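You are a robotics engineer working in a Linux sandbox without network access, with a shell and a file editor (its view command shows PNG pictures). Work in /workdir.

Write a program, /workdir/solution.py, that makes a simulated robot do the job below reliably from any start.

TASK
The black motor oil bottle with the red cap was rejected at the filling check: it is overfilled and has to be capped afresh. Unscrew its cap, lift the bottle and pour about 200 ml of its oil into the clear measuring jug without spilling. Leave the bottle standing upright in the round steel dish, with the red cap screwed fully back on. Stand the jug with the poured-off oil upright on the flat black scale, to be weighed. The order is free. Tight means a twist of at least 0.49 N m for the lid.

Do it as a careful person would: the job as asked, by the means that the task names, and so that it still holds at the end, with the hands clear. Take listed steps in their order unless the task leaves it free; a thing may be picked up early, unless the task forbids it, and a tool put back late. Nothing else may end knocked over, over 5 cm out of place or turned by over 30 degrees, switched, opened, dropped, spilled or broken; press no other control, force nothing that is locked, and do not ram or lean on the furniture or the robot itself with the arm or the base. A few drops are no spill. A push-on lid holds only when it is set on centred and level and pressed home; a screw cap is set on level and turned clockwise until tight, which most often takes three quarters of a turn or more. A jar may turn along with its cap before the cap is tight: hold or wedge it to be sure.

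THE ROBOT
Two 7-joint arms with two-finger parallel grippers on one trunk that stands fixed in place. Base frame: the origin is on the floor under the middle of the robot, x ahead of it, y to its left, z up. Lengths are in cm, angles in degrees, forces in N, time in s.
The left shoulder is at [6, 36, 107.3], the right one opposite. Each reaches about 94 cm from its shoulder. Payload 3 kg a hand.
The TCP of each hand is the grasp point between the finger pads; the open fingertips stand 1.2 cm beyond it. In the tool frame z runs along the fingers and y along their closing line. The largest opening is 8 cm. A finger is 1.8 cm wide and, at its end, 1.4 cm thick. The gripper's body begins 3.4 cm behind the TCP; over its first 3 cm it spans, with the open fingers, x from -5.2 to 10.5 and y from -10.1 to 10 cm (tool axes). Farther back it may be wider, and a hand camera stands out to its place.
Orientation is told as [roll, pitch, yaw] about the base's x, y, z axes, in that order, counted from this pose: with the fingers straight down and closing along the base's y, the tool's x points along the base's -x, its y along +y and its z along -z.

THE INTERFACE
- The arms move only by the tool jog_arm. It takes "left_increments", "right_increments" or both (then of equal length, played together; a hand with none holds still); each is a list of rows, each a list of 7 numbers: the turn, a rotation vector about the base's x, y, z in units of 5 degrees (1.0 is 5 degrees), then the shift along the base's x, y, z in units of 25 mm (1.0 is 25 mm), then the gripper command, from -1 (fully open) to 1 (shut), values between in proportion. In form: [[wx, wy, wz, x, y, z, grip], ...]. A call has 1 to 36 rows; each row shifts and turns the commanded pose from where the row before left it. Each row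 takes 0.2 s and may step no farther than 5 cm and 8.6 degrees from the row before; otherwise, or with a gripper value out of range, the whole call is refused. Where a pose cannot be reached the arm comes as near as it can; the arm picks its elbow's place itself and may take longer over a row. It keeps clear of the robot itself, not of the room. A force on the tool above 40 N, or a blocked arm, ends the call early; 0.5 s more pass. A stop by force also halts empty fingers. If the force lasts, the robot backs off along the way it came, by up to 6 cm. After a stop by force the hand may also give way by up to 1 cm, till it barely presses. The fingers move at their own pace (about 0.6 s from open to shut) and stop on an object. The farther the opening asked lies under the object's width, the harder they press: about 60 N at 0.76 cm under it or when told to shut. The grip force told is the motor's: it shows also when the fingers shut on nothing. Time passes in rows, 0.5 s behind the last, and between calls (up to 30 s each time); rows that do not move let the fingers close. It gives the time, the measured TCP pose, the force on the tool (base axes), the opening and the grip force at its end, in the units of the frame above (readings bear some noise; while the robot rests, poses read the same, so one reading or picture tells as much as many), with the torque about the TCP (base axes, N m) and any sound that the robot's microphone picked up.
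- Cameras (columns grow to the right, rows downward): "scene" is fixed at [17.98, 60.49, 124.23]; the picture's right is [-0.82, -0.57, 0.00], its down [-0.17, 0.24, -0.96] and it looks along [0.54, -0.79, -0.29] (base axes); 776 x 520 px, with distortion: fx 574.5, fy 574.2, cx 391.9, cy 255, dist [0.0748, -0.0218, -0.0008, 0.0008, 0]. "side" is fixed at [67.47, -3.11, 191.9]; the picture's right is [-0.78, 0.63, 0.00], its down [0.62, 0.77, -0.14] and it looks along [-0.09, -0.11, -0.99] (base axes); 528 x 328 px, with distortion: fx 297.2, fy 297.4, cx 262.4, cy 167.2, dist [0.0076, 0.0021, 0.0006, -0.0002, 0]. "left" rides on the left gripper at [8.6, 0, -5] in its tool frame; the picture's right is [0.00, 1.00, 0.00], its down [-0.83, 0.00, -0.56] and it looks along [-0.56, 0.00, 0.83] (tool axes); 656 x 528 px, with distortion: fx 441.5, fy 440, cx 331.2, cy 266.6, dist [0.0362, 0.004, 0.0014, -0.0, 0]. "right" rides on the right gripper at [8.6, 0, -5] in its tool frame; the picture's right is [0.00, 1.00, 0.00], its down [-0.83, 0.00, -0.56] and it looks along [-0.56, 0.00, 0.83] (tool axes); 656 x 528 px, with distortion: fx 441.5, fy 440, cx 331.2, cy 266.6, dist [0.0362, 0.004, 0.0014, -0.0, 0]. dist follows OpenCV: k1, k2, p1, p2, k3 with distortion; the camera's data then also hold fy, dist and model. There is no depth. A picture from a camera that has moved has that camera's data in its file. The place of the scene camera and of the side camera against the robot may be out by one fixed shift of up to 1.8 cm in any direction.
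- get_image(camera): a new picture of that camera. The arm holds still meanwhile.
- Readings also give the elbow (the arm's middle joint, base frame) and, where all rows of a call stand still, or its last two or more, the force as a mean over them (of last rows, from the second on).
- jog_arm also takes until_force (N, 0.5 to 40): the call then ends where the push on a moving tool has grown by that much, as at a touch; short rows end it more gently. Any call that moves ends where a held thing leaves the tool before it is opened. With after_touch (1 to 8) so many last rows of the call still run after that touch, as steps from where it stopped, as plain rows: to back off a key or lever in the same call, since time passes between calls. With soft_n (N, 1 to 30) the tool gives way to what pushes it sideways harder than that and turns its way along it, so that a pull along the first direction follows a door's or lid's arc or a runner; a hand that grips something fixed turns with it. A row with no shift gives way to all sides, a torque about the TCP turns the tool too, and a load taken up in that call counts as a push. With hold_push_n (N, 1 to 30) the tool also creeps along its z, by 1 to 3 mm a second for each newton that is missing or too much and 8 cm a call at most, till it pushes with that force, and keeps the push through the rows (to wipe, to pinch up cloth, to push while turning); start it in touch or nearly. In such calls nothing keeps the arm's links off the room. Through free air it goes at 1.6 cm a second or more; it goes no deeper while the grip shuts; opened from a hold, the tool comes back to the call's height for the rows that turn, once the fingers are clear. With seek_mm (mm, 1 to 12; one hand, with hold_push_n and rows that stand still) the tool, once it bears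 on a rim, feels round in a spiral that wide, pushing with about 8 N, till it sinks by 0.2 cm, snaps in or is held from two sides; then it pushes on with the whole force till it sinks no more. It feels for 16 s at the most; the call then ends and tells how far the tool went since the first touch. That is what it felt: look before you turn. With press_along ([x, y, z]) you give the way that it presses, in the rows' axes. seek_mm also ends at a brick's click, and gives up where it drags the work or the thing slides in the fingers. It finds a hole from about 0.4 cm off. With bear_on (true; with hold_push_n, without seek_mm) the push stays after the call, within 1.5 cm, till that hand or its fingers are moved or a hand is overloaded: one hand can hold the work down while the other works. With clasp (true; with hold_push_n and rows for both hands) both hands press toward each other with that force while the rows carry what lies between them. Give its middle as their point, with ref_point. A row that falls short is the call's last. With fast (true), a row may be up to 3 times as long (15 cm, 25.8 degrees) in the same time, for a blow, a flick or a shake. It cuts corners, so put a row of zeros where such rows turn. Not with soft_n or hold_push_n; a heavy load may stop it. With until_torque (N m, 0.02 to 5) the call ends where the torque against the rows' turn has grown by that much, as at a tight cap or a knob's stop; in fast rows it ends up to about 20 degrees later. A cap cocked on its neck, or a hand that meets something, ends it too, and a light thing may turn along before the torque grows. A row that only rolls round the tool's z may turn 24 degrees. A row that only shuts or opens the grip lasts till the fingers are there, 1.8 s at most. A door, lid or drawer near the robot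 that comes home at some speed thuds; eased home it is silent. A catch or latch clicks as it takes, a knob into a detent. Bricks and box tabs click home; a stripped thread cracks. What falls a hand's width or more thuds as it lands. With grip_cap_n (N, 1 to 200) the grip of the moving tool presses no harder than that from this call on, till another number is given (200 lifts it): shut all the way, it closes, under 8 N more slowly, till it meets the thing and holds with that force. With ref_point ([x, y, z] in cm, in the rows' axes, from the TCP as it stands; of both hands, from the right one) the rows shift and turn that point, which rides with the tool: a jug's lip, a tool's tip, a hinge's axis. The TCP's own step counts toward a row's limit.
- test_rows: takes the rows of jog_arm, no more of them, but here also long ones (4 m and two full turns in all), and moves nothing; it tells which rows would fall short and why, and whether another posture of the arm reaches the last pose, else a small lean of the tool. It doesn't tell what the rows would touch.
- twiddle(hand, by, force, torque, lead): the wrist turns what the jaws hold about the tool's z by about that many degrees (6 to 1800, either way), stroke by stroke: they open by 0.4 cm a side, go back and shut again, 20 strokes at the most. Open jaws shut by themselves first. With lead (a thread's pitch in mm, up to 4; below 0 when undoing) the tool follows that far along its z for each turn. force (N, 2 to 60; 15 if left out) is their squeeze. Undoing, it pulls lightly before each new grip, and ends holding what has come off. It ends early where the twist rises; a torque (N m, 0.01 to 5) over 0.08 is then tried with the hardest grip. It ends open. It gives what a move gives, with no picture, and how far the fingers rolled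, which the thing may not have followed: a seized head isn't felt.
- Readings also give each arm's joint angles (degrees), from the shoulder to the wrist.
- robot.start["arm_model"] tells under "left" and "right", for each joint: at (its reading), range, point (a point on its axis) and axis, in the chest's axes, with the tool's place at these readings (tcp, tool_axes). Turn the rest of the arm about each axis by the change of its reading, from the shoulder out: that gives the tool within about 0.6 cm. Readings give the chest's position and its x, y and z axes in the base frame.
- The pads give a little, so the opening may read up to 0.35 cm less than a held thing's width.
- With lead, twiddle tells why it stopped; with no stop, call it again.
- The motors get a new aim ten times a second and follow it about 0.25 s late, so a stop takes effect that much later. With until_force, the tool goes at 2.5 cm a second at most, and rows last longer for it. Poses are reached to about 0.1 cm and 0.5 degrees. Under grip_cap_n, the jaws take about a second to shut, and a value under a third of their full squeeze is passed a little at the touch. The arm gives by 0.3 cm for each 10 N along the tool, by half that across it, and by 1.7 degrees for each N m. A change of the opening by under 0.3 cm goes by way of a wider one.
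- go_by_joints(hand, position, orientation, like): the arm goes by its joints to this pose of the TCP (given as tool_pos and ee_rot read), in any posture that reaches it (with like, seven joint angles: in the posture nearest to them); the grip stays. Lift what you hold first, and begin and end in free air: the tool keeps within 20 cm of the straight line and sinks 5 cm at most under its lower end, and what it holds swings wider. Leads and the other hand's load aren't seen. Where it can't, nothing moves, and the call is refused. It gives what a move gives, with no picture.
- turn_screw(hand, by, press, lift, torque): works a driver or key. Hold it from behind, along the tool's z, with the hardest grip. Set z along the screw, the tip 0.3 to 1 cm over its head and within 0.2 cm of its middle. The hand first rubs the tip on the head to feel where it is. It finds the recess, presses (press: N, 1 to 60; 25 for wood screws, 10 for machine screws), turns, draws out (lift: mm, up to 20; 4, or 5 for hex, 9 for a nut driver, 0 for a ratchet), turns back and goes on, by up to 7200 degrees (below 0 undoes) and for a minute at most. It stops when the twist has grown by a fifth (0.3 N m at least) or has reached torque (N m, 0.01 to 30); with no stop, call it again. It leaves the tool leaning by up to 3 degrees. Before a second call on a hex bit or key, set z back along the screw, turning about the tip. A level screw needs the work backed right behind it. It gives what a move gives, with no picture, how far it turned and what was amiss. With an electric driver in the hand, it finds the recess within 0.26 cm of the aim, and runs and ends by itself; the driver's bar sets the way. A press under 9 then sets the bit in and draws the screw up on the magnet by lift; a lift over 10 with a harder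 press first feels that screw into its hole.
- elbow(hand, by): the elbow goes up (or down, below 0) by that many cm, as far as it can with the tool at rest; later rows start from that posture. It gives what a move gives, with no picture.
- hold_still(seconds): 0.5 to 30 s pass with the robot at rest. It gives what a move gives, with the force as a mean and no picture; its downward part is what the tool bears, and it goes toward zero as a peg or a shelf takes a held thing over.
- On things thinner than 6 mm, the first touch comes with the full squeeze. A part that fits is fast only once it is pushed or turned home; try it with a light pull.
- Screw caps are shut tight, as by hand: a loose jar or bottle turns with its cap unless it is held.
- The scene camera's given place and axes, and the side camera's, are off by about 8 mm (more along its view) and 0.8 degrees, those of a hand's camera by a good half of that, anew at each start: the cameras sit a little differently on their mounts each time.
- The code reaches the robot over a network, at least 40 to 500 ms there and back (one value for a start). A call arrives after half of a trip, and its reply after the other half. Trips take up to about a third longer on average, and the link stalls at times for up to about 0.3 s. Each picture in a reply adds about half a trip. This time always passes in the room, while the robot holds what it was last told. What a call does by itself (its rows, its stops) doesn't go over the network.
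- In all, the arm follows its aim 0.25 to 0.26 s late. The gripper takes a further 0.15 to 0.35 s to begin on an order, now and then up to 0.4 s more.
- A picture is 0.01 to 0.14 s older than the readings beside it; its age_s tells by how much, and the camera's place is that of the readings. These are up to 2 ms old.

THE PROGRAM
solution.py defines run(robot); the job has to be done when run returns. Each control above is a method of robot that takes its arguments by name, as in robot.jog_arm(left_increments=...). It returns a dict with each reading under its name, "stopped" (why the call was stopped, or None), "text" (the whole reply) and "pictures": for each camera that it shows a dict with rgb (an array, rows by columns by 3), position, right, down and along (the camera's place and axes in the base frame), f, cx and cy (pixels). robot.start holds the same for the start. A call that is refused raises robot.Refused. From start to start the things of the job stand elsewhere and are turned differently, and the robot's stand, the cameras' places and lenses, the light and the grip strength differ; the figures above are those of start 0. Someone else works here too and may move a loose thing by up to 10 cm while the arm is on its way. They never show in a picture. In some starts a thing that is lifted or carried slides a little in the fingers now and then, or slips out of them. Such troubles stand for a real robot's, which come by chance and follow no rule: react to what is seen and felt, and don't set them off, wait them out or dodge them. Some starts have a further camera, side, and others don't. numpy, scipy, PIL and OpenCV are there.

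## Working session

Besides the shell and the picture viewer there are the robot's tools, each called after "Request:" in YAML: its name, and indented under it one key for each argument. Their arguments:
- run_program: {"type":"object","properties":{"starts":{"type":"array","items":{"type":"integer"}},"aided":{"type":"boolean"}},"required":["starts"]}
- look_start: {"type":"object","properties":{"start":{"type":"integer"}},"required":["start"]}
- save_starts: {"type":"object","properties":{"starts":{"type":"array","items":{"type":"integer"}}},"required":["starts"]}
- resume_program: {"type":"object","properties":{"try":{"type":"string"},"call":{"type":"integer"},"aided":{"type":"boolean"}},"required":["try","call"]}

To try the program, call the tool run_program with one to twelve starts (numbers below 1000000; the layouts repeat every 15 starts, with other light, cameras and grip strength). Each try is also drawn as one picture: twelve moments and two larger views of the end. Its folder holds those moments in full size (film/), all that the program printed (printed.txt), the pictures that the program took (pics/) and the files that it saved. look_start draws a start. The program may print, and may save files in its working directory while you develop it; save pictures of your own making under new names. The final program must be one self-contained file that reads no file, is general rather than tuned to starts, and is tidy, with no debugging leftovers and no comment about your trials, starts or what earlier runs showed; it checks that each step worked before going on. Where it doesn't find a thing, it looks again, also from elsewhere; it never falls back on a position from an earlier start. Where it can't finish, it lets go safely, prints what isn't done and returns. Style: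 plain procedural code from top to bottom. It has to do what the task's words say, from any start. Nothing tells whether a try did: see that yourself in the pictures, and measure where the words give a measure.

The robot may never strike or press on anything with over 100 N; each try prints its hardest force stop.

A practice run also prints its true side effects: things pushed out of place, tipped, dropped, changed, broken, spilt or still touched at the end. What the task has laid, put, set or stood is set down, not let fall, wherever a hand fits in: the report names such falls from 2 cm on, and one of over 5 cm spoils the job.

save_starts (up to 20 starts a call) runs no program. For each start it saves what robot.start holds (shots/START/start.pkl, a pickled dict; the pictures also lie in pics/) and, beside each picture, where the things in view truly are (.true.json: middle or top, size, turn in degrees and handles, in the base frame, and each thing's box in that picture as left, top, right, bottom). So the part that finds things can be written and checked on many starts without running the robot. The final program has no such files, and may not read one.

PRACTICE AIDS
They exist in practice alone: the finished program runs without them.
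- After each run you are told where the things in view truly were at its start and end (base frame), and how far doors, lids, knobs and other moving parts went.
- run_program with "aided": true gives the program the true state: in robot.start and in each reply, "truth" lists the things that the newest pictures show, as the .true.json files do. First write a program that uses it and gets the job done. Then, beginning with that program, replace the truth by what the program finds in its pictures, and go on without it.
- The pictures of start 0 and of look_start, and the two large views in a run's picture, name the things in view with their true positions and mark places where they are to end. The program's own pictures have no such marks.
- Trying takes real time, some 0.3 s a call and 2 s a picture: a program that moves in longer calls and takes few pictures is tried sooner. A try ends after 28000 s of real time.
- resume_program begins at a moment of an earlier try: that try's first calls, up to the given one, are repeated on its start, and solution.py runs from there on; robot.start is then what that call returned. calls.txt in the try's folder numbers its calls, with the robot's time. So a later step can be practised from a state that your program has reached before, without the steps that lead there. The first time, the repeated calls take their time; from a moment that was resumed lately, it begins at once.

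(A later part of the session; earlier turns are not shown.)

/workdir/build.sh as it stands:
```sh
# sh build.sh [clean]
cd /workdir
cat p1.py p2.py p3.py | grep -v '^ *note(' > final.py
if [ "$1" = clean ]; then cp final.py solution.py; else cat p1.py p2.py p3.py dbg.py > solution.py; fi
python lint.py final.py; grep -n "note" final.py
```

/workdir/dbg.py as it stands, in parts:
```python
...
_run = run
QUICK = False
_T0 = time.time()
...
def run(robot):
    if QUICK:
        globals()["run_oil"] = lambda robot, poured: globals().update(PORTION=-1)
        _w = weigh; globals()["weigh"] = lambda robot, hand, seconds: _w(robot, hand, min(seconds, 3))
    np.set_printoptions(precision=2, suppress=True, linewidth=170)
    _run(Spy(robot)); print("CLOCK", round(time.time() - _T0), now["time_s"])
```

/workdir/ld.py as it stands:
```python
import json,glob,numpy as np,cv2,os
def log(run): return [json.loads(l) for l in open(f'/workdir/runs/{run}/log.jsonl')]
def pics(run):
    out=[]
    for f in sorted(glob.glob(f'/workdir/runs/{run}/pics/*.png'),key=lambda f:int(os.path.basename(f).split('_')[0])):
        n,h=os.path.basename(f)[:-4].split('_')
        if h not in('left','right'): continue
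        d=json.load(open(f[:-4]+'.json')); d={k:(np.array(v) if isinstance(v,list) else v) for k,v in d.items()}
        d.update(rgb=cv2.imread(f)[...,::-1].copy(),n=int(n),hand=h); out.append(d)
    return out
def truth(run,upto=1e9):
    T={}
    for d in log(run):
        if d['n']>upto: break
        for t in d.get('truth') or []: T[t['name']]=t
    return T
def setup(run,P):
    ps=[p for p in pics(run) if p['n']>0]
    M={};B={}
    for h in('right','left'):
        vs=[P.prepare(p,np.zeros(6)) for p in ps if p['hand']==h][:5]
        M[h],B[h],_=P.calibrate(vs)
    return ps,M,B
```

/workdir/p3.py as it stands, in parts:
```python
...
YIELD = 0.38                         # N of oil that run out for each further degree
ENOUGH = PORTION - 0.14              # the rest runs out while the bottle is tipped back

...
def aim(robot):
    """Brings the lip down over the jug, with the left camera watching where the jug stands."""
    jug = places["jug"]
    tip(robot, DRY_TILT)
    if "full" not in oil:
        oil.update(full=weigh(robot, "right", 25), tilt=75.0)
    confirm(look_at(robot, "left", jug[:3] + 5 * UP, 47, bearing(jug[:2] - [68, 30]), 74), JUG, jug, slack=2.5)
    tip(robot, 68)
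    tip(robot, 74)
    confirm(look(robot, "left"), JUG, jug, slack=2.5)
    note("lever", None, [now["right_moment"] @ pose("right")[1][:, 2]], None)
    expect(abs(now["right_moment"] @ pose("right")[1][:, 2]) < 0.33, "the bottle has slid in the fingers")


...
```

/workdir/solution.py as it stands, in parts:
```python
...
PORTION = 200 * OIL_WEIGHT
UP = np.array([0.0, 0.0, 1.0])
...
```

View /workdir/runs/018_start112/film.png

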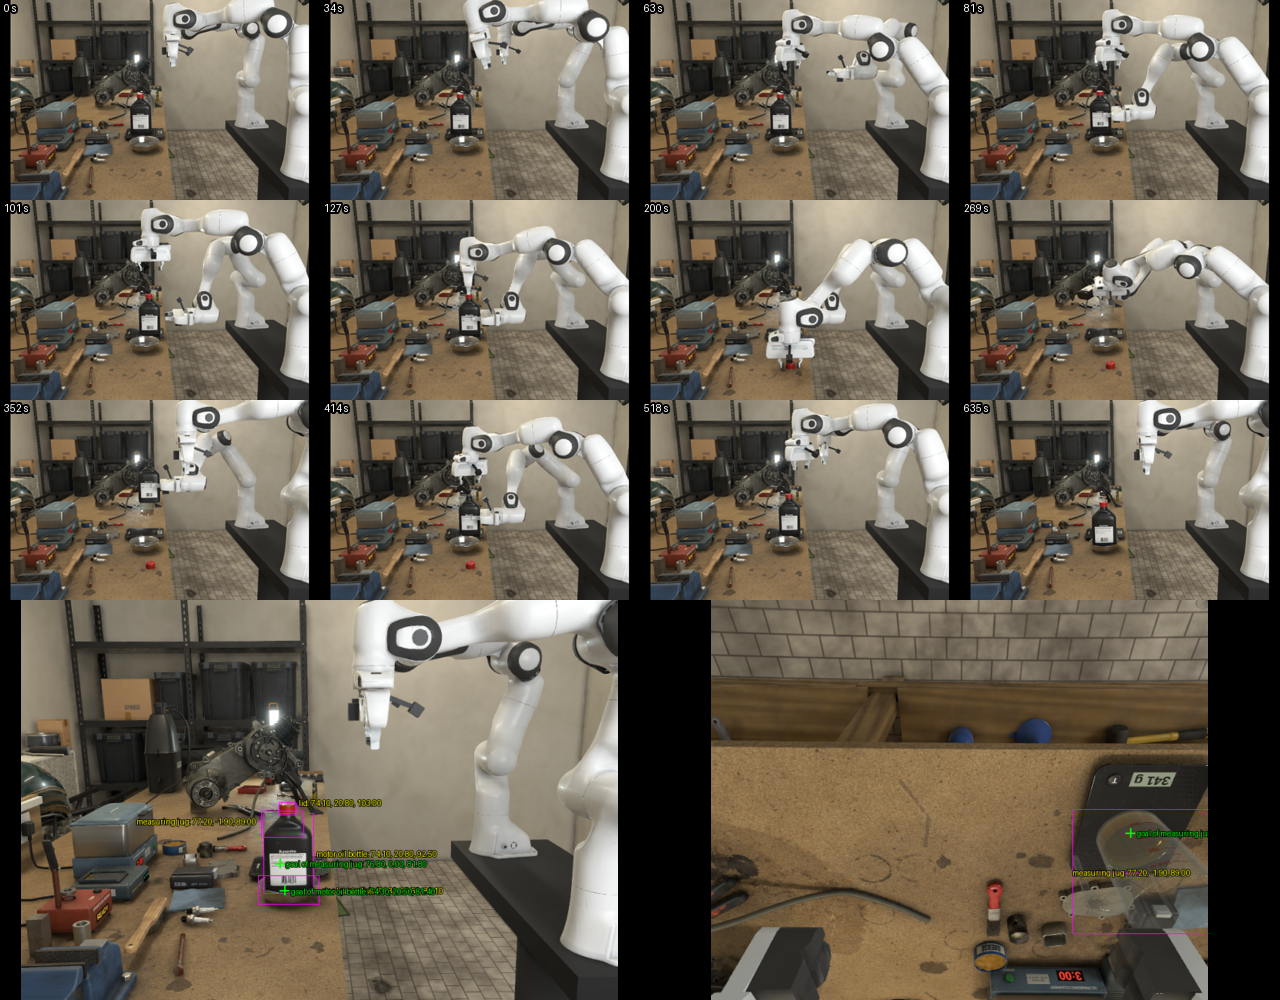

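```bash
cd /workdir; grep -E "pour |SHORT" runs/018_start112/notes.txt | cut -c1-150; grep -c SHORT runs/01[568]_start*/notes.txt; grep -h "other arm" runs/01[5678]_start*/notes.txt | cut -c1-170
python - <<'EOF'
import ld,cv2,numpy as np,glob,os
ims=[]
for s in (112,113,114,115):
    ps=[p for p in ld.pics(f'018_start{s}') if p['hand']=='left']
    ims.append(ps[-1]['rgb'][:400,:,::-1])
cv2.imwrite('v/m.png',np.vstack([np.hstack(ims[:2]),np.hstack(ims[2:])]))
EOF
```

```text
   [32] SHORT ['left hand out of reach, approached as far as the arm can: row 12 (row 12: the arm is stretched; short by 0.7 cm and 4.0 degrees)']
   [115] SHORT ['right hand out of reach, approached as far as the arm can: row 5 (row 5: the arm would meet the other arm; short by 0.4 cm and 0.0 de
   [118] SHORT ['right hand out of reach, approached as far as the arm can: row 1 (row 1: the arm would meet the other arm; short by 0.6 cm and 2.0 de
t269 pour  [76.   -0.15  0.19] 
t274 pour  [77.    0.18  0.44] 
t277 pour  [78.    0.09  0.56] 
t280 pour  [78.9   0.37  0.72] 
t283 pour  [79.68  0.63  0.88] 
t286 pour  [80.34  0.88  1.04] 
t289 pour  [80.86  1.    1.16] 
t292 pour  [81.3   1.09  1.24] 
t295 pour  [81.67  1.62  1.46] 
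t298 pour  [81.86  1.38  1.48] 
t301 pour  [82.03  1.83  1.65] 
runs/015_start40/notes.txt:0
runs/015_start41/notes.txt:0
runs/015_start42/notes.txt:0
runs/015_start43/notes.txt:0
runs/015_start44/notes.txt:0
runs/015_start45/notes.txt:0
runs/015_start46/notes.txt:0
runs/015_start47/notes.txt:0
runs/016_start108/notes.txt:0
runs/016_start109/notes.txt:6
runs/016_start110/notes.txt:0
runs/016_start111/notes.txt:0
runs/018_start112/notes.txt:3
runs/018_start113/notes.txt:0
runs/018_start114/notes.txt:0
runs/018_start115/notes.txt:0
   [115] SHORT ['right hand out of reach, approached as far as the arm can: row 5 (row 5: the arm would meet the other arm; short by 0.4 cm and 0.0 degrees)']
   [118] SHORT ['right hand out of reach, approached as far as the arm can: row 1 (row 1: the arm would meet the other arm; short by 0.6 cm and 2.0 degrees)']
```

View /workdir/v/m.png

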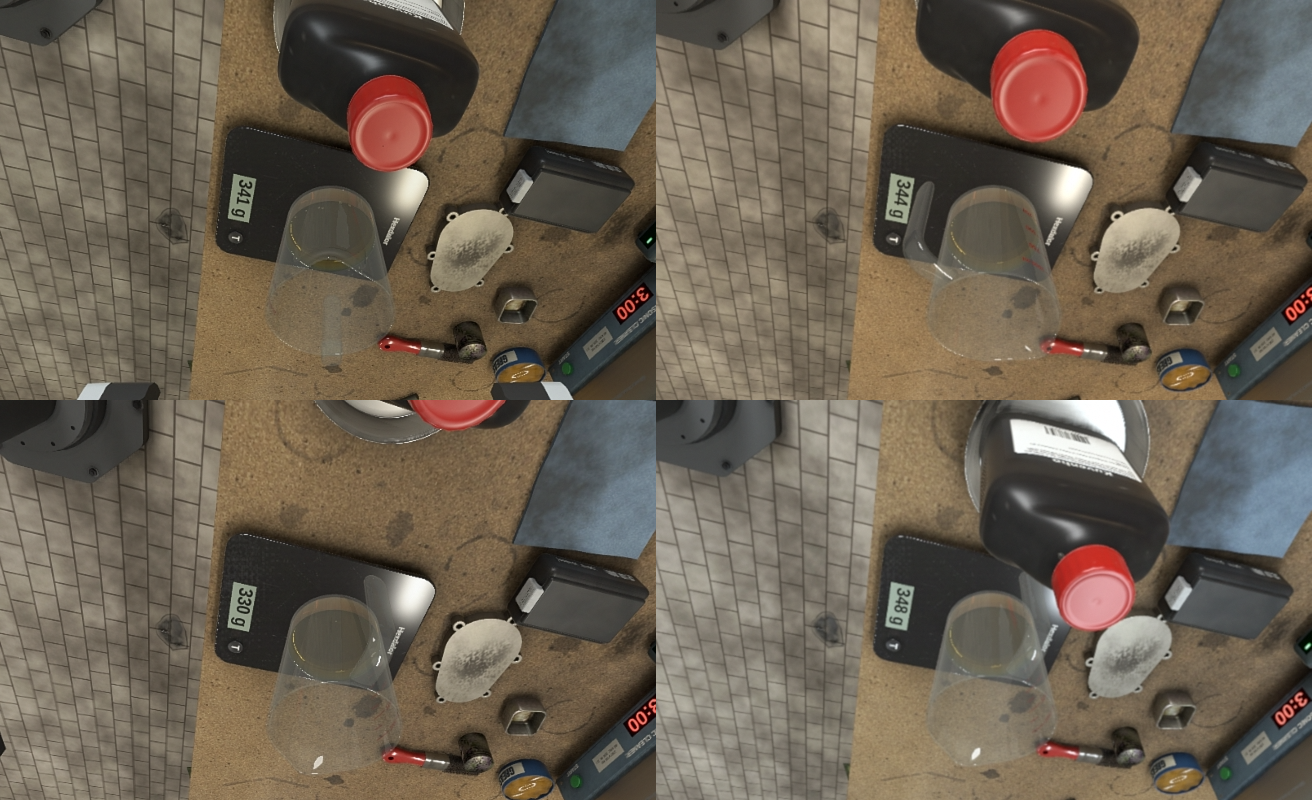

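```bash
cd /workdir; cat kin.py | head -50; python - <<'EOF'
import ld
for d in ld.log('018_start112'):
    if 110<=d['n']<=122 and 'left_tool_pos' in d:
        print(d['n'],d['call'],'L',d['left_tool_pos'],d['left_ee_rot'],d['left_elbow'],'R',d['right_tool_pos'],d['right_ee_rot'],d['right_elbow'])
EOF
```

```text
import pickle,numpy as np
from scipy.spatial.transform import Rotation as Rot
from scipy.optimize import least_squares
S=pickle.load(open('/workdir/shots/0/start.pkl','rb'))
CH=np.array([0,0,107.3])
def fk(h,q,allp=False):
    m=S['arm_model'][h]; R=np.eye(3); t=np.zeros(3); pts=[]
    for a,p,q0,qi in zip(m['axis'],m['point'],m['at'],q):
        a=np.array(a);p=np.array(p); pts.append(R@p+t+CH)
        r=Rot.from_rotvec(a/np.linalg.norm(a)*np.radians(qi-q0)).as_matrix()
        t=R@(p-r@p)+t; R=R@r
    out=(R@np.array(m['tcp'])+t+CH, R@np.array(m['tool_axes']).T)
    return out+(pts,) if allp else out
def ik(h,p,R,q0,w=0.002):
    rg=np.array(S['arm_model'][h]['range']); q0=np.clip(q0,rg[:,0]+4,rg[:,1]-4)
    def f(q):
        pp,RR=fk(h,q)
        return np.r_[pp-p,30*Rot.from_matrix(RR@R.T).as_rotvec(),w*(q-q0)]
    s=least_squares(f,q0,bounds=(rg[:,0]+3,rg[:,1]-3))
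    return s.x,np.linalg.norm(s.fun[:6])
def side(yaw=0,roll=0,up=True,pitch=0):
    R=np.array([[0,0,1],[0,-1,0],[1,0,0.]]).T if up else np.array([[0,0,-1],[0,1,0],[1,0,0.]]).T
    return Rot.from_euler('z',yaw,degrees=True).as_matrix()@Rot.from_euler('y',pitch,degrees=True).as_matrix()@Rot.from_euler('x',roll,degrees=True).as_matrix()@R
if __name__=='__main__':
    np.set_printoptions(precision=0,suppress=True,linewidth=150)
    rng=np.random.default_rng(0)
    for h in ('right','left'):
      rg=np.array(S['arm_model'][h]['range'])
      for p in ([69,5,92],[74,5,92],[69,10,92],[74,15,92],[55,0,92]):
        sols=[]
        for k in range(25):
            q,e=ik(h,np.array(p),side(),rng.uniform(rg[:,0],rg[:,1])*np.array([.5,.5,.5,1,1,1,1]),w=1e-4)
            if e<0.05:
                mg=np.minimum(q-rg[:,0],rg[:,1]-q).min()
                sols.append((mg,q))
        sols.sort(key=lambda s:-s[0])
        print(h,p,len(sols))
        for mg,q in sols[:4]: print('   ',round(mg),q,'elbow',fk(h,q,True)[2][3],'wrist',fk(h,q,True)[2][5])
110 hold_still L [55.1, 32.15, 119.74] [-0.1, 0.0, 0.0] [6.82, 35.27, 139.94] R [81.7, -36.2, 108.33] [-89.8, 35.1, 47.5] [27.27, -32.2, 131.59]
111 jog_arm L [72.22, -13.11, 99.73] [0.2, -39.2, -84.7] [32.49, 25.24, 122.91] R [81.66, -36.19, 108.31] [-89.8, 35.1, 47.5] [27.27, -32.2, 131.59]
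112 hold_still L [72.24, -13.1, 99.64] [0.1, -39.3, -84.5] [32.49, 25.24, 122.91] R [81.68, -36.19, 108.31] [-89.8, 35.1, 47.5] [27.27, -32.2, 131.59]
114 jog_arm L [72.26, -13.11, 99.61] [0.1, -39.3, -84.5] [32.49, 25.24, 122.91] R [82.28, -35.89, 106.86] [-90.1, 22.1, 46.9] [28.01, -32.13, 131.01]
115 jog_arm L [72.27, -13.11, 99.62] [0.1, -39.3, -84.5] [32.49, 25.24, 122.91] R [82.86, -35.62, 100.64] [-89.8, 17.3, 47.0] [30.87, -31.53, 127.94]
116 hold_still L [72.27, -13.11, 99.61] [0.1, -39.3, -84.5] [32.49, 25.24, 122.91] R [82.8, -35.63, 100.6] [-89.7, 17.3, 47.0] [30.87, -31.53, 127.94]
118 jog_arm L [72.27, -13.11, 99.61] [0.1, -39.3, -84.5] [32.49, 25.24, 122.91] R [82.8, -35.63, 100.59] [-89.7, 17.3, 47.0] [30.87, -31.53, 127.94]
119 hold_still L [72.27, -13.11, 99.61] [0.1, -39.3, -84.5] [32.49, 25.24, 122.91] R [82.8, -35.63, 100.59] [-89.7, 17.3, 47.0] [30.87, -31.53, 127.94]
120 jog_arm L [72.27, -13.11, 99.6] [0.1, -39.3, -84.5] [32.49, 25.24, 122.91] R [82.57, -35.56, 99.64] [-90.1, 12.9, 46.7] [33.39, -48.48, 119.57]
121 hold_still L [72.27, -13.09, 99.61] [0.1, -39.3, -84.5] [32.49, 25.24, 122.91] R [82.55, -35.55, 99.63] [-90.1, 12.9, 46.7] [33.39, -48.48, 119.57]
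122 jog_arm L [72.29, -13.08, 99.61] [0.1, -39.3, -84.5] [32.49, 25.24, 122.91] R [82.67, -35.58, 99.81] [-90.1, 12.1, 47.2] [33.13, -48.35, 120.08]
```

```bash
cd /workdir; python - <<'EOF'
def sub(path, old, new):
    s = open(path).read()
    assert s.count(old) == 1, (path, old[:60], s.count(old))
    open(path, "w").write(s.replace(old, new))
sub("p3.py", "ENOUGH = PORTION - 0.14 ", "ENOUGH = PORTION - 0.18 ")
sub("p3.py", "jug[:3] + 5 * UP, 47, bearing", "jug[:3] + 5 * UP, 54, bearing")
sub("dbg.py", "globals().update(PORTION=-1)", "globals().update(ENOUGH=-1)\n        _t = tip; globals()['tip'] = lambda robot, tilt, height=None: _t(robot, min(tilt, 71), 7 if tilt > 71 else height)")
sub("dbg.py", "QUICK = False", "QUICK = True")
EOF
sh build.sh; tail -9 solution.py
```

```text
undefined set() unused {'_', 'run'} long []
356:    """Shuts the hand on a thing and notes how it lies in the hand and where it was taken from."""


def run(robot):
    if QUICK:
        globals()["run_oil"] = lambda robot, poured: globals().update(ENOUGH=-1)
        _t = tip; globals()['tip'] = lambda robot, tilt, height=None: _t(robot, min(tilt, 71), 7 if tilt > 71 else height)
        _w = weigh; globals()["weigh"] = lambda robot, hand, seconds: _w(robot, hand, min(seconds, 3))
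    np.set_printoptions(precision=2, suppress=True, linewidth=170)
    _run(Spy(robot)); print("CLOCK", round(time.time() - _T0), now["time_s"])
```

Request:
run_program:
  starts: [55,56,57,58,59,60,61,62,63,64,65,66]
  aided: true

```text
start 55: the program ran to its end; ended at 523 s after 297 calls; force stops 0; side effects: none; picture: runs/019_start55/film.png
truly, at the start (base frame, cm): motor oil bottle middle [72.0, 5.0, 92.9], turned 0.0 degrees; measuring jug middle [68.9, -33.9, 87.2], turned -2.0 degrees; parts dish top [72.3, 24.0, 81.4], turned -102.0 degrees; parts scale pan top [71.8, 5.0, 81.8], turned -90.0 degrees; lid middle [72.0, 5.0, 103.3], turned 0.0 degrees
truly, at the end (base frame, cm): motor oil bottle middle [72.6, 23.6, 92.5], turned 8.0 degrees; measuring jug middle [72.1, 6.2, 89.0], turned 82.0 degrees; parts dish top [72.3, 24.0, 81.4], turned -102.0 degrees; parts scale pan top [71.8, 5.0, 81.8], turned -90.0 degrees; lid middle [72.6, 23.6, 103.0], turned 15.0 degrees; steel parts dish middle [72.3, 24.0, 82.1], turned -102.0 degrees
truly, parts that move: parts scale tare button slides from 0 (shut) to 2 (open) mm: -0 at the start, -0 to -0 on the way, -0 at the end; battery pack latch turns from 0 (shut) to 14 (open) degrees: -0 at the start, -0 to -0 on the way, -0 at the end; ultrasonic cleaner start button slides from 0 (shut) to 3 (open) mm: -0 at the start, -0 to -0 on the way, -0 at the end
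bottle_to_dish: the bottle has slipped out of the fingers
Done: about 7 ml poured.
CLOCK 1411 523.3

start 56: the program ran to its end; ended at 561 s after 263 calls; force stops 1, the hardest at 40 N; side effects: none; picture: runs/019_start56/film.png
truly, at the start (base frame, cm): motor oil bottle middle [72.0, 5.0, 92.9], turned 0.0 degrees; measuring jug middle [66.8, -40.5, 87.2], turned 88.0 degrees; parts dish top [63.4, 38.3, 81.4], turned -96.0 degrees; parts scale pan top [71.8, 5.0, 81.8], turned -90.0 degrees; lid middle [72.0, 5.0, 103.3], turned 0.0 degrees; crankshaft middle [81.4, -67.8, 106.3], turned to 0.0 degrees (shut 0.0, open 360.0)
truly, at the end (base frame, cm): motor oil bottle middle [63.2, 38.5, 92.5], turned 0.0 degrees; measuring jug middle [70.5, 5.6, 89.0], turned 146.0 degrees; parts dish top [63.4, 38.3, 81.4], turned -96.0 degrees; parts scale pan top [71.8, 5.0, 81.8], turned -90.0 degrees; lid middle [63.2, 38.5, 103.0], turned 180.0 degrees; steel parts dish middle [63.4, 38.3, 82.1], turned -96.0 degrees
truly, parts that move: crankshaft turns from 0 (shut) to 360 (open) degrees: 0 at the start, 0 to 0 on the way, 0 at the end; parts scale tare button slides from 0 (shut) to 2 (open) mm: -0 at the start, -0 to -0 on the way, -0 at the end; battery pack latch turns from 0 (shut) to 14 (open) degrees: -0 at the start, -0 to -0 on the way, -0 at the end; centre stand turns from 85 (shut) to 0 (open) degrees: -0 at the start, -0 to -0 on the way, -0 at the end
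Done: about 23 ml poured.
CLOCK 1536 560.8

start 57: the program ran to its end; ended at 648 s after 318 calls; force stops 0; side effects: none; picture: runs/019_start57/film.png
truly, at the start (base frame, cm): motor oil bottle middle [77.0, 5.0, 92.9], turned 0.0 degrees; measuring jug middle [76.3, -19.7, 87.2], turned -42.0 degrees; parts dish top [70.0, 53.8, 81.4], turned -119.0 degrees; parts scale pan top [76.8, 5.0, 81.8], turned -90.0 degrees; lid middle [77.0, 5.0, 103.3], turned 0.0 degrees
truly, at the end (base frame, cm): motor oil bottle middle [69.9, 53.8, 92.5], turned -5.0 degrees; measuring jug middle [77.9, 3.8, 89.0], turned -37.0 degrees; parts dish top [70.0, 53.8, 81.4], turned -119.0 degrees; parts scale pan top [76.8, 5.0, 81.8], turned -90.0 degrees; lid middle [69.9, 53.8, 103.0], turned -177.0 degrees
truly, parts that move: crankshaft turns from 0 (shut) to 360 (open) degrees: 0 at the start, 0 to 0 on the way, 0 at the end; engine spark plug turns from 0 (shut) to 360 (open) degrees: 0 at the start, 0 to 0 on the way, 0 at the end; parts scale tare button slides from 0 (shut) to 2 (open) mm: -0 at the start, -0 to -0 on the way, -0 at the end; battery pack latch turns from 0 (shut) to 14 (open) degrees: -0 at the start, -0 to -0 on the way, -0 at the end; ultrasonic cleaner start button slides from 0 (shut) to 3 (open) mm: -0 at the start, -0 to -0 on the way, -0 at the end
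Done: about -5 ml poured.
CLOCK 1591 648.0

start 58: the program ran to its end; ended at 479 s after 267 calls; force stops 0; side effects: none; picture: runs/019_start58/film.png
truly, at the start (base frame, cm): motor oil bottle middle [72.0, 5.0, 92.9], turned 0.0 degrees; measuring jug middle [68.7, -26.4, 87.2], turned 121.0 degrees; parts dish top [67.0, 27.8, 81.4], turned -145.0 degrees; parts scale pan top [71.8, 5.0, 81.8], turned -90.0 degrees; lid middle [72.0, 5.0, 103.3], turned 0.0 degrees; steel parts dish middle [67.0, 27.8, 82.1], turned -145.0 degrees; parts scale tare button middle [61.4, -0.5, 81.9], slid to -0.0 (shut 0.0, open 0.2); parts scale middle [70.0, 5.0, 80.9], turned -90.0 degrees
truly, at the end (base frame, cm): motor oil bottle middle [66.9, 28.0, 92.5], turned 0.0 degrees; measuring jug middle [70.5, 5.4, 89.0], turned 149.0 degrees; parts dish top [67.0, 27.8, 81.4], turned -144.0 degrees; parts scale pan top [71.8, 5.0, 81.8], turned -90.0 degrees; lid middle [66.9, 28.1, 103.0], turned -2.0 degrees; steel parts dish middle [67.0, 27.8, 82.1], turned -144.0 degrees
truly, parts that move: parts scale tare button slides from 0 (shut) to 2 (open) mm: -0 at the start, -0 to -0 on the way, -0 at the end; battery pack latch turns from 0 (shut) to 14 (open) degrees: -0 at the start, -0 to -0 on the way, -0 at the end; ultrasonic cleaner start button slides from 0 (shut) to 3 (open) mm: -0 at the start, -0 to -0 on the way, -0 at the end
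Done: about 40 ml poured.
CLOCK 1400 478.6

start 59: the program ran to its end; ended at 559 s after 313 calls; force stops 0; side effects: none; picture: runs/019_start59/film.png
truly, at the start (base frame, cm): motor oil bottle middle [72.0, 0.0, 92.9], turned 0.0 degrees; measuring jug middle [65.2, -44.8, 87.2], turned 149.0 degrees; parts dish top [70.9, 21.9, 81.4], turned 135.0 degrees; parts scale pan top [71.8, 0.0, 81.8], turned -90.0 degrees; lid middle [72.0, 0.0, 103.3], turned 0.0 degrees
truly, at the end (base frame, cm): motor oil bottle middle [70.8, 21.8, 92.5], turned -1.0 degrees; measuring jug middle [70.9, 0.0, 89.0], turned 148.0 degrees; parts dish top [70.9, 21.9, 81.4], turned 135.0 degrees; parts scale pan top [71.8, 0.0, 81.8], turned -90.0 degrees; lid middle [70.8, 21.8, 103.0], turned 160.0 degrees; steel parts dish middle [70.9, 21.9, 82.1], turned 135.0 degrees
truly, parts that move: parts scale tare button slides from 0 (shut) to 2 (open) mm: -0 at the start, -0 to -0 on the way, -0 at the end; crankshaft turns from 0 (shut) to 360 (open) degrees: 0 at the start, 0 to 0 on the way, 0 at the end; battery pack latch turns from 0 (shut) to 14 (open) degrees: -0 at the start, -0 to -0 on the way, -0 at the end; engine spark plug turns from 0 (shut) to 360 (open) degrees: 0 at the start, 0 to 0 on the way, 0 at the end; centre stand turns from 85 (shut) to 0 (open) degrees: -0 at the start, -0 to -0 on the way, -0 at the end
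jug_to_scale: the jug is not seen where it should be
Done: about -11 ml poured.
CLOCK 1487 558.6

start 60: the program ran to its end; ended at 554 s after 310 calls; force stops 0; side effects: none; picture: runs/019_start60/film.png
truly, at the start (base frame, cm): motor oil bottle middle [72.0, 0.0, 92.9], turned 0.0 degrees; measuring jug middle [70.4, -39.4, 87.2], turned -102.0 degrees; parts dish top [73.5, 19.6, 81.4], turned 114.0 degrees; parts scale pan top [71.8, 0.0, 81.8], turned -90.0 degrees; lid middle [72.0, 0.0, 103.3], turned 0.0 degrees
truly, at the end (base frame, cm): motor oil bottle middle [73.3, 19.8, 92.5], turned -1.0 degrees; measuring jug middle [72.9, -1.5, 89.0], turned -43.0 degrees; parts scale pan top [71.8, 0.0, 81.8], turned -90.0 degrees; lid middle [73.3, 19.8, 103.0], turned 160.0 degrees; steel parts dish middle [73.5, 19.6, 82.1], turned 114.0 degrees
truly, parts that move: parts scale tare button slides from 0 (shut) to 2 (open) mm: -0 at the start, -0 to -0 on the way, -0 at the end; crankshaft turns from 0 (shut) to 360 (open) degrees: 0 at the start, 0 to 0 on the way, 0 at the end; battery pack latch turns from 0 (shut) to 14 (open) degrees: -0 at the start, -0 to -0 on the way, -0 at the end; ultrasonic cleaner start button slides from 0 (shut) to 3 (open) mm: -0 at the start, -0 to -0 on the way, -0 at the end; spark plug tester button slides from 0 (shut) to 3 (open) mm: -0 at the start, -0 to -0 on the way, -0 at the end; centre stand turns from 85 (shut) to 0 (open) degrees: -0 at the start, -0 to -0 on the way, -0 at the end; pliers handle turns from -3 (shut) to 28 (open) degrees: -0 at the start, -0 to -0 on the way, -0 at the end
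jug_to_scale: the jug is not seen where it should be
Done: about 5 ml poured.
CLOCK 1505 553.6

start 61: the program ran to its end; ended at 502 s after 259 calls; force stops 0; side effects: none; picture: runs/019_start61/film.png
truly, at the start (base frame, cm): motor oil bottle middle [72.0, 10.0, 92.9], turned 0.0 degrees; measuring jug middle [64.7, -36.0, 87.2], turned 72.0 degrees; parts dish top [65.7, 30.5, 81.4], turned 175.0 degrees; parts scale pan top [71.8, 10.0, 81.8], turned -90.0 degrees; lid middle [72.0, 10.0, 103.3], turned 0.0 degrees; parts scale tare button middle [61.4, 4.5, 81.9], slid to -0.0 (shut 0.0, open 0.2); steel parts dish middle [65.7, 30.5, 82.1], turned 175.0 degrees; parts scale middle [70.0, 10.0, 80.9], turned -90.0 degrees
truly, at the end (base frame, cm): motor oil bottle middle [65.4, 30.4, 92.5], turned 1.0 degrees; measuring jug middle [71.1, 10.8, 89.0], turned 125.0 degrees; parts scale pan top [71.8, 10.0, 81.8], turned -90.0 degrees; lid middle [65.4, 30.4, 103.0], turned -178.0 degrees; steel parts dish middle [65.7, 30.5, 82.1], turned 175.0 degrees
truly, parts that move: parts scale tare button slides from 0 (shut) to 2 (open) mm: -0 at the start, -0 to -0 on the way, -0 at the end; engine spark plug turns from 0 (shut) to 360 (open) degrees: 0 at the start, 0 to 0 on the way, 0 at the end; battery pack latch turns from 0 (shut) to 14 (open) degrees: -0 at the start, -0 to -0 on the way, -0 at the end; crankshaft turns from 0 (shut) to 360 (open) degrees: 0 at the start, 0 to 0 on the way, 0 at the end; centre stand turns from 85 (shut) to 0 (open) degrees: -0 at the start, -0 to -0 on the way, -0 at the end
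Done: about -1 ml poured.
CLOCK 1413 502.1

start 62: the program ran to its end; ended at 472 s after 260 calls; force stops 0; side effects: none; picture: runs/019_start62/film.png
truly, at the start (base frame, cm): motor oil bottle middle [72.0, 5.0, 92.9], turned 0.0 degrees; measuring jug middle [70.3, -33.2, 87.2], turned 121.0 degrees; parts dish top [64.7, 30.2, 81.4], turned -154.0 degrees; parts scale pan top [71.8, 5.0, 81.8], turned -90.0 degrees; lid middle [72.0, 5.0, 103.3], turned 0.0 degrees
truly, at the end (base frame, cm): motor oil bottle middle [64.6, 30.3, 92.5], turned 0.0 degrees; measuring jug middle [70.6, 5.5, 89.0], turned 149.0 degrees; parts dish top [64.7, 30.2, 81.4], turned -154.0 degrees; parts scale pan top [71.8, 5.0, 81.8], turned -90.0 degrees; lid middle [64.6, 30.3, 103.0], turned 179.0 degrees; steel parts dish middle [64.7, 30.2, 82.1], turned -154.0 degrees
truly, parts that move: parts scale tare button slides from 0 (shut) to 2 (open) mm: -0 at the start, -0 to -0 on the way, -0 at the end; battery pack latch turns from 0 (shut) to 14 (open) degrees: -0 at the start, -0 to -0 on the way, -0 at the end; ultrasonic cleaner start button slides from 0 (shut) to 3 (open) mm: -0 at the start, -0 to -0 on the way, -0 at the end; centre stand turns from 85 (shut) to 0 (open) degrees: -0 at the start, -0 to -0 on the way, -0 at the end
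Done: about 23 ml poured.
CLOCK 1357 472.2

start 63: the program ran to its end; ended at 500 s after 263 calls; force stops 0; side effects: none; picture: runs/019_start63/film.png
truly, at the start (base frame, cm): motor oil bottle middle [72.0, 5.0, 92.9], turned 0.0 degrees; measuring jug middle [73.1, -17.8, 87.2], turned -63.0 degrees; parts dish top [64.8, 34.4, 81.4], turned -119.0 degrees; parts scale pan top [71.8, 5.0, 81.8], turned -90.0 degrees; lid middle [72.0, 5.0, 103.3], turned 0.0 degrees; steel parts dish middle [64.8, 34.4, 82.1], turned -119.0 degrees
truly, at the end (base frame, cm): motor oil bottle middle [65.2, 34.4, 92.5], turned 0.0 degrees; measuring jug middle [73.0, 3.8, 89.0], turned -35.0 degrees; parts dish top [64.8, 34.4, 81.4], turned -119.0 degrees; parts scale pan top [71.8, 5.0, 81.8], turned -90.0 degrees; lid middle [65.2, 34.4, 103.0], turned 178.0 degrees; steel parts dish middle [64.8, 34.4, 82.1], turned -119.0 degrees
truly, parts that move: crankshaft turns from 0 (shut) to 360 (open) degrees: 0 at the start, 0 to 0 on the way, 0 at the end; engine spark plug turns from 0 (shut) to 360 (open) degrees: 0 at the start, 0 to 0 on the way, 0 at the end; parts scale tare button slides from 0 (shut) to 2 (open) mm: -0 at the start, -0 to -0 on the way, -0 at the end; battery pack latch turns from 0 (shut) to 14 (open) degrees: -0 at the start, -0 to -0 on the way, -0 at the end
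Done: about 25 ml poured.
CLOCK 1424 500.4

start 64: the program ran to its end; ended at 698 s after 352 calls; force stops 1, the hardest at 40 N; side effects: none; picture: runs/019_start64/film.png
truly, at the start (base frame, cm): motor oil bottle middle [77.0, 0.0, 92.9], turned 0.0 degrees; measuring jug middle [72.0, -21.2, 87.2], turned -102.0 degrees; parts dish top [74.9, 31.8, 81.4], turned 172.0 degrees; parts scale pan top [76.8, 0.0, 81.8], turned -90.0 degrees; lid middle [77.0, 0.0, 103.3], turned 0.0 degrees; steel parts dish middle [74.9, 31.8, 82.1], turned 172.0 degrees; parts scale tare button middle [66.4, -5.5, 81.9], slid to -0.0 (shut 0.0, open 0.2)
truly, at the end (base frame, cm): motor oil bottle middle [74.7, 31.8, 92.5], turned 0.0 degrees; measuring jug middle [77.7, -1.6, 89.0], turned -44.0 degrees; parts dish top [74.9, 31.8, 81.4], turned 172.0 degrees; parts scale pan top [76.8, 0.0, 81.8], turned -90.0 degrees; lid middle [74.7, 31.8, 103.0], turned 173.0 degrees; steel parts dish middle [74.9, 31.8, 82.1], turned 172.0 degrees
truly, parts that move: parts scale tare button slides from 0 (shut) to 2 (open) mm: -0 at the start, -0 to -0 on the way, -0 at the end; crankshaft turns from 0 (shut) to 360 (open) degrees: 0 at the start, 0 to 0 on the way, 0 at the end; battery pack latch turns from 0 (shut) to 14 (open) degrees: -0 at the start, -0 to -0 on the way, -0 at the end
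recap: the cap has slipped out of the fingers
Done: about -1 ml poured.
CLOCK 1768 697.4

start 65: the program ran to its end; ended at 479 s after 261 calls; force stops 0; side effects: none; picture: runs/019_start65/film.png
truly, at the start (base frame, cm): motor oil bottle middle [72.0, 5.0, 92.9], turned 0.0 degrees; measuring jug middle [72.0, -28.8, 87.2], turned 110.0 degrees; parts dish top [65.5, 46.4, 81.4], turned -78.0 degrees; parts scale pan top [71.8, 5.0, 81.8], turned -90.0 degrees; lid middle [72.0, 5.0, 103.3], turned 0.0 degrees; steel parts dish middle [65.5, 46.4, 82.1], turned -78.0 degrees
truly, at the end (base frame, cm): motor oil bottle middle [65.4, 46.6, 92.5], turned 0.0 degrees; measuring jug middle [70.5, 5.6, 89.0], turned 147.0 degrees; parts dish top [65.5, 46.4, 81.4], turned -78.0 degrees; parts scale pan top [71.8, 5.0, 81.8], turned -90.0 degrees; lid middle [65.4, 46.6, 103.0], turned 24.0 degrees; steel parts dish middle [65.5, 46.4, 82.1], turned -78.0 degrees
truly, parts that move: crankshaft turns from 0 (shut) to 360 (open) degrees: 0 at the start, 0 to 0 on the way, 0 at the end; parts scale tare button slides from 0 (shut) to 2 (open) mm: -0 at the start, -0 to -0 on the way, -0 at the end; battery pack latch turns from 0 (shut) to 14 (open) degrees: -0 at the start, -0 to -0 on the way, -0 at the end; ultrasonic cleaner start button slides from 0 (shut) to 3 (open) mm: -0 at the start, -0 to -0 on the way, -0 at the end
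Done: about 5 ml poured.
CLOCK 1359 479.2

start 66: the program ran to its end; ended at 637 s after 322 calls; force stops 0; side effects: none; picture: runs/019_start66/film.png
truly, at the start (base frame, cm): motor oil bottle middle [77.0, 5.0, 92.9], turned 0.0 degrees; measuring jug middle [72.4, -25.1, 87.2], turned 86.0 degrees; parts dish top [76.9, 24.3, 81.4], turned 90.0 degrees; parts scale pan top [76.8, 5.0, 81.8], turned -90.0 degrees; lid middle [77.0, 5.0, 103.3], turned 0.0 degrees
truly, at the end (base frame, cm): motor oil bottle middle [76.8, 24.4, 92.5], turned 0.0 degrees; measuring jug middle [75.8, 5.8, 89.0], turned 143.0 degrees; parts dish top [76.9, 24.3, 81.4], turned 90.0 degrees; parts scale pan top [76.8, 5.0, 81.8], turned -90.0 degrees; lid middle [76.8, 24.4, 103.0], turned 166.0 degrees
truly, parts that move: engine spark plug turns from 0 (shut) to 360 (open) degrees: 0 at the start, 0 to 0 on the way, 0 at the end; parts scale tare button slides from 0 (shut) to 2 (open) mm: -0 at the start, -0 to -0 on the way, -0 at the end; battery pack latch turns from 0 (shut) to 14 (open) degrees: -0 at the start, -0 to -0 on the way, -0 at the end
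jug_to_scale: the jug has slipped out of the fingers
Done: about 8 ml poured.
CLOCK 1543 636.9
```

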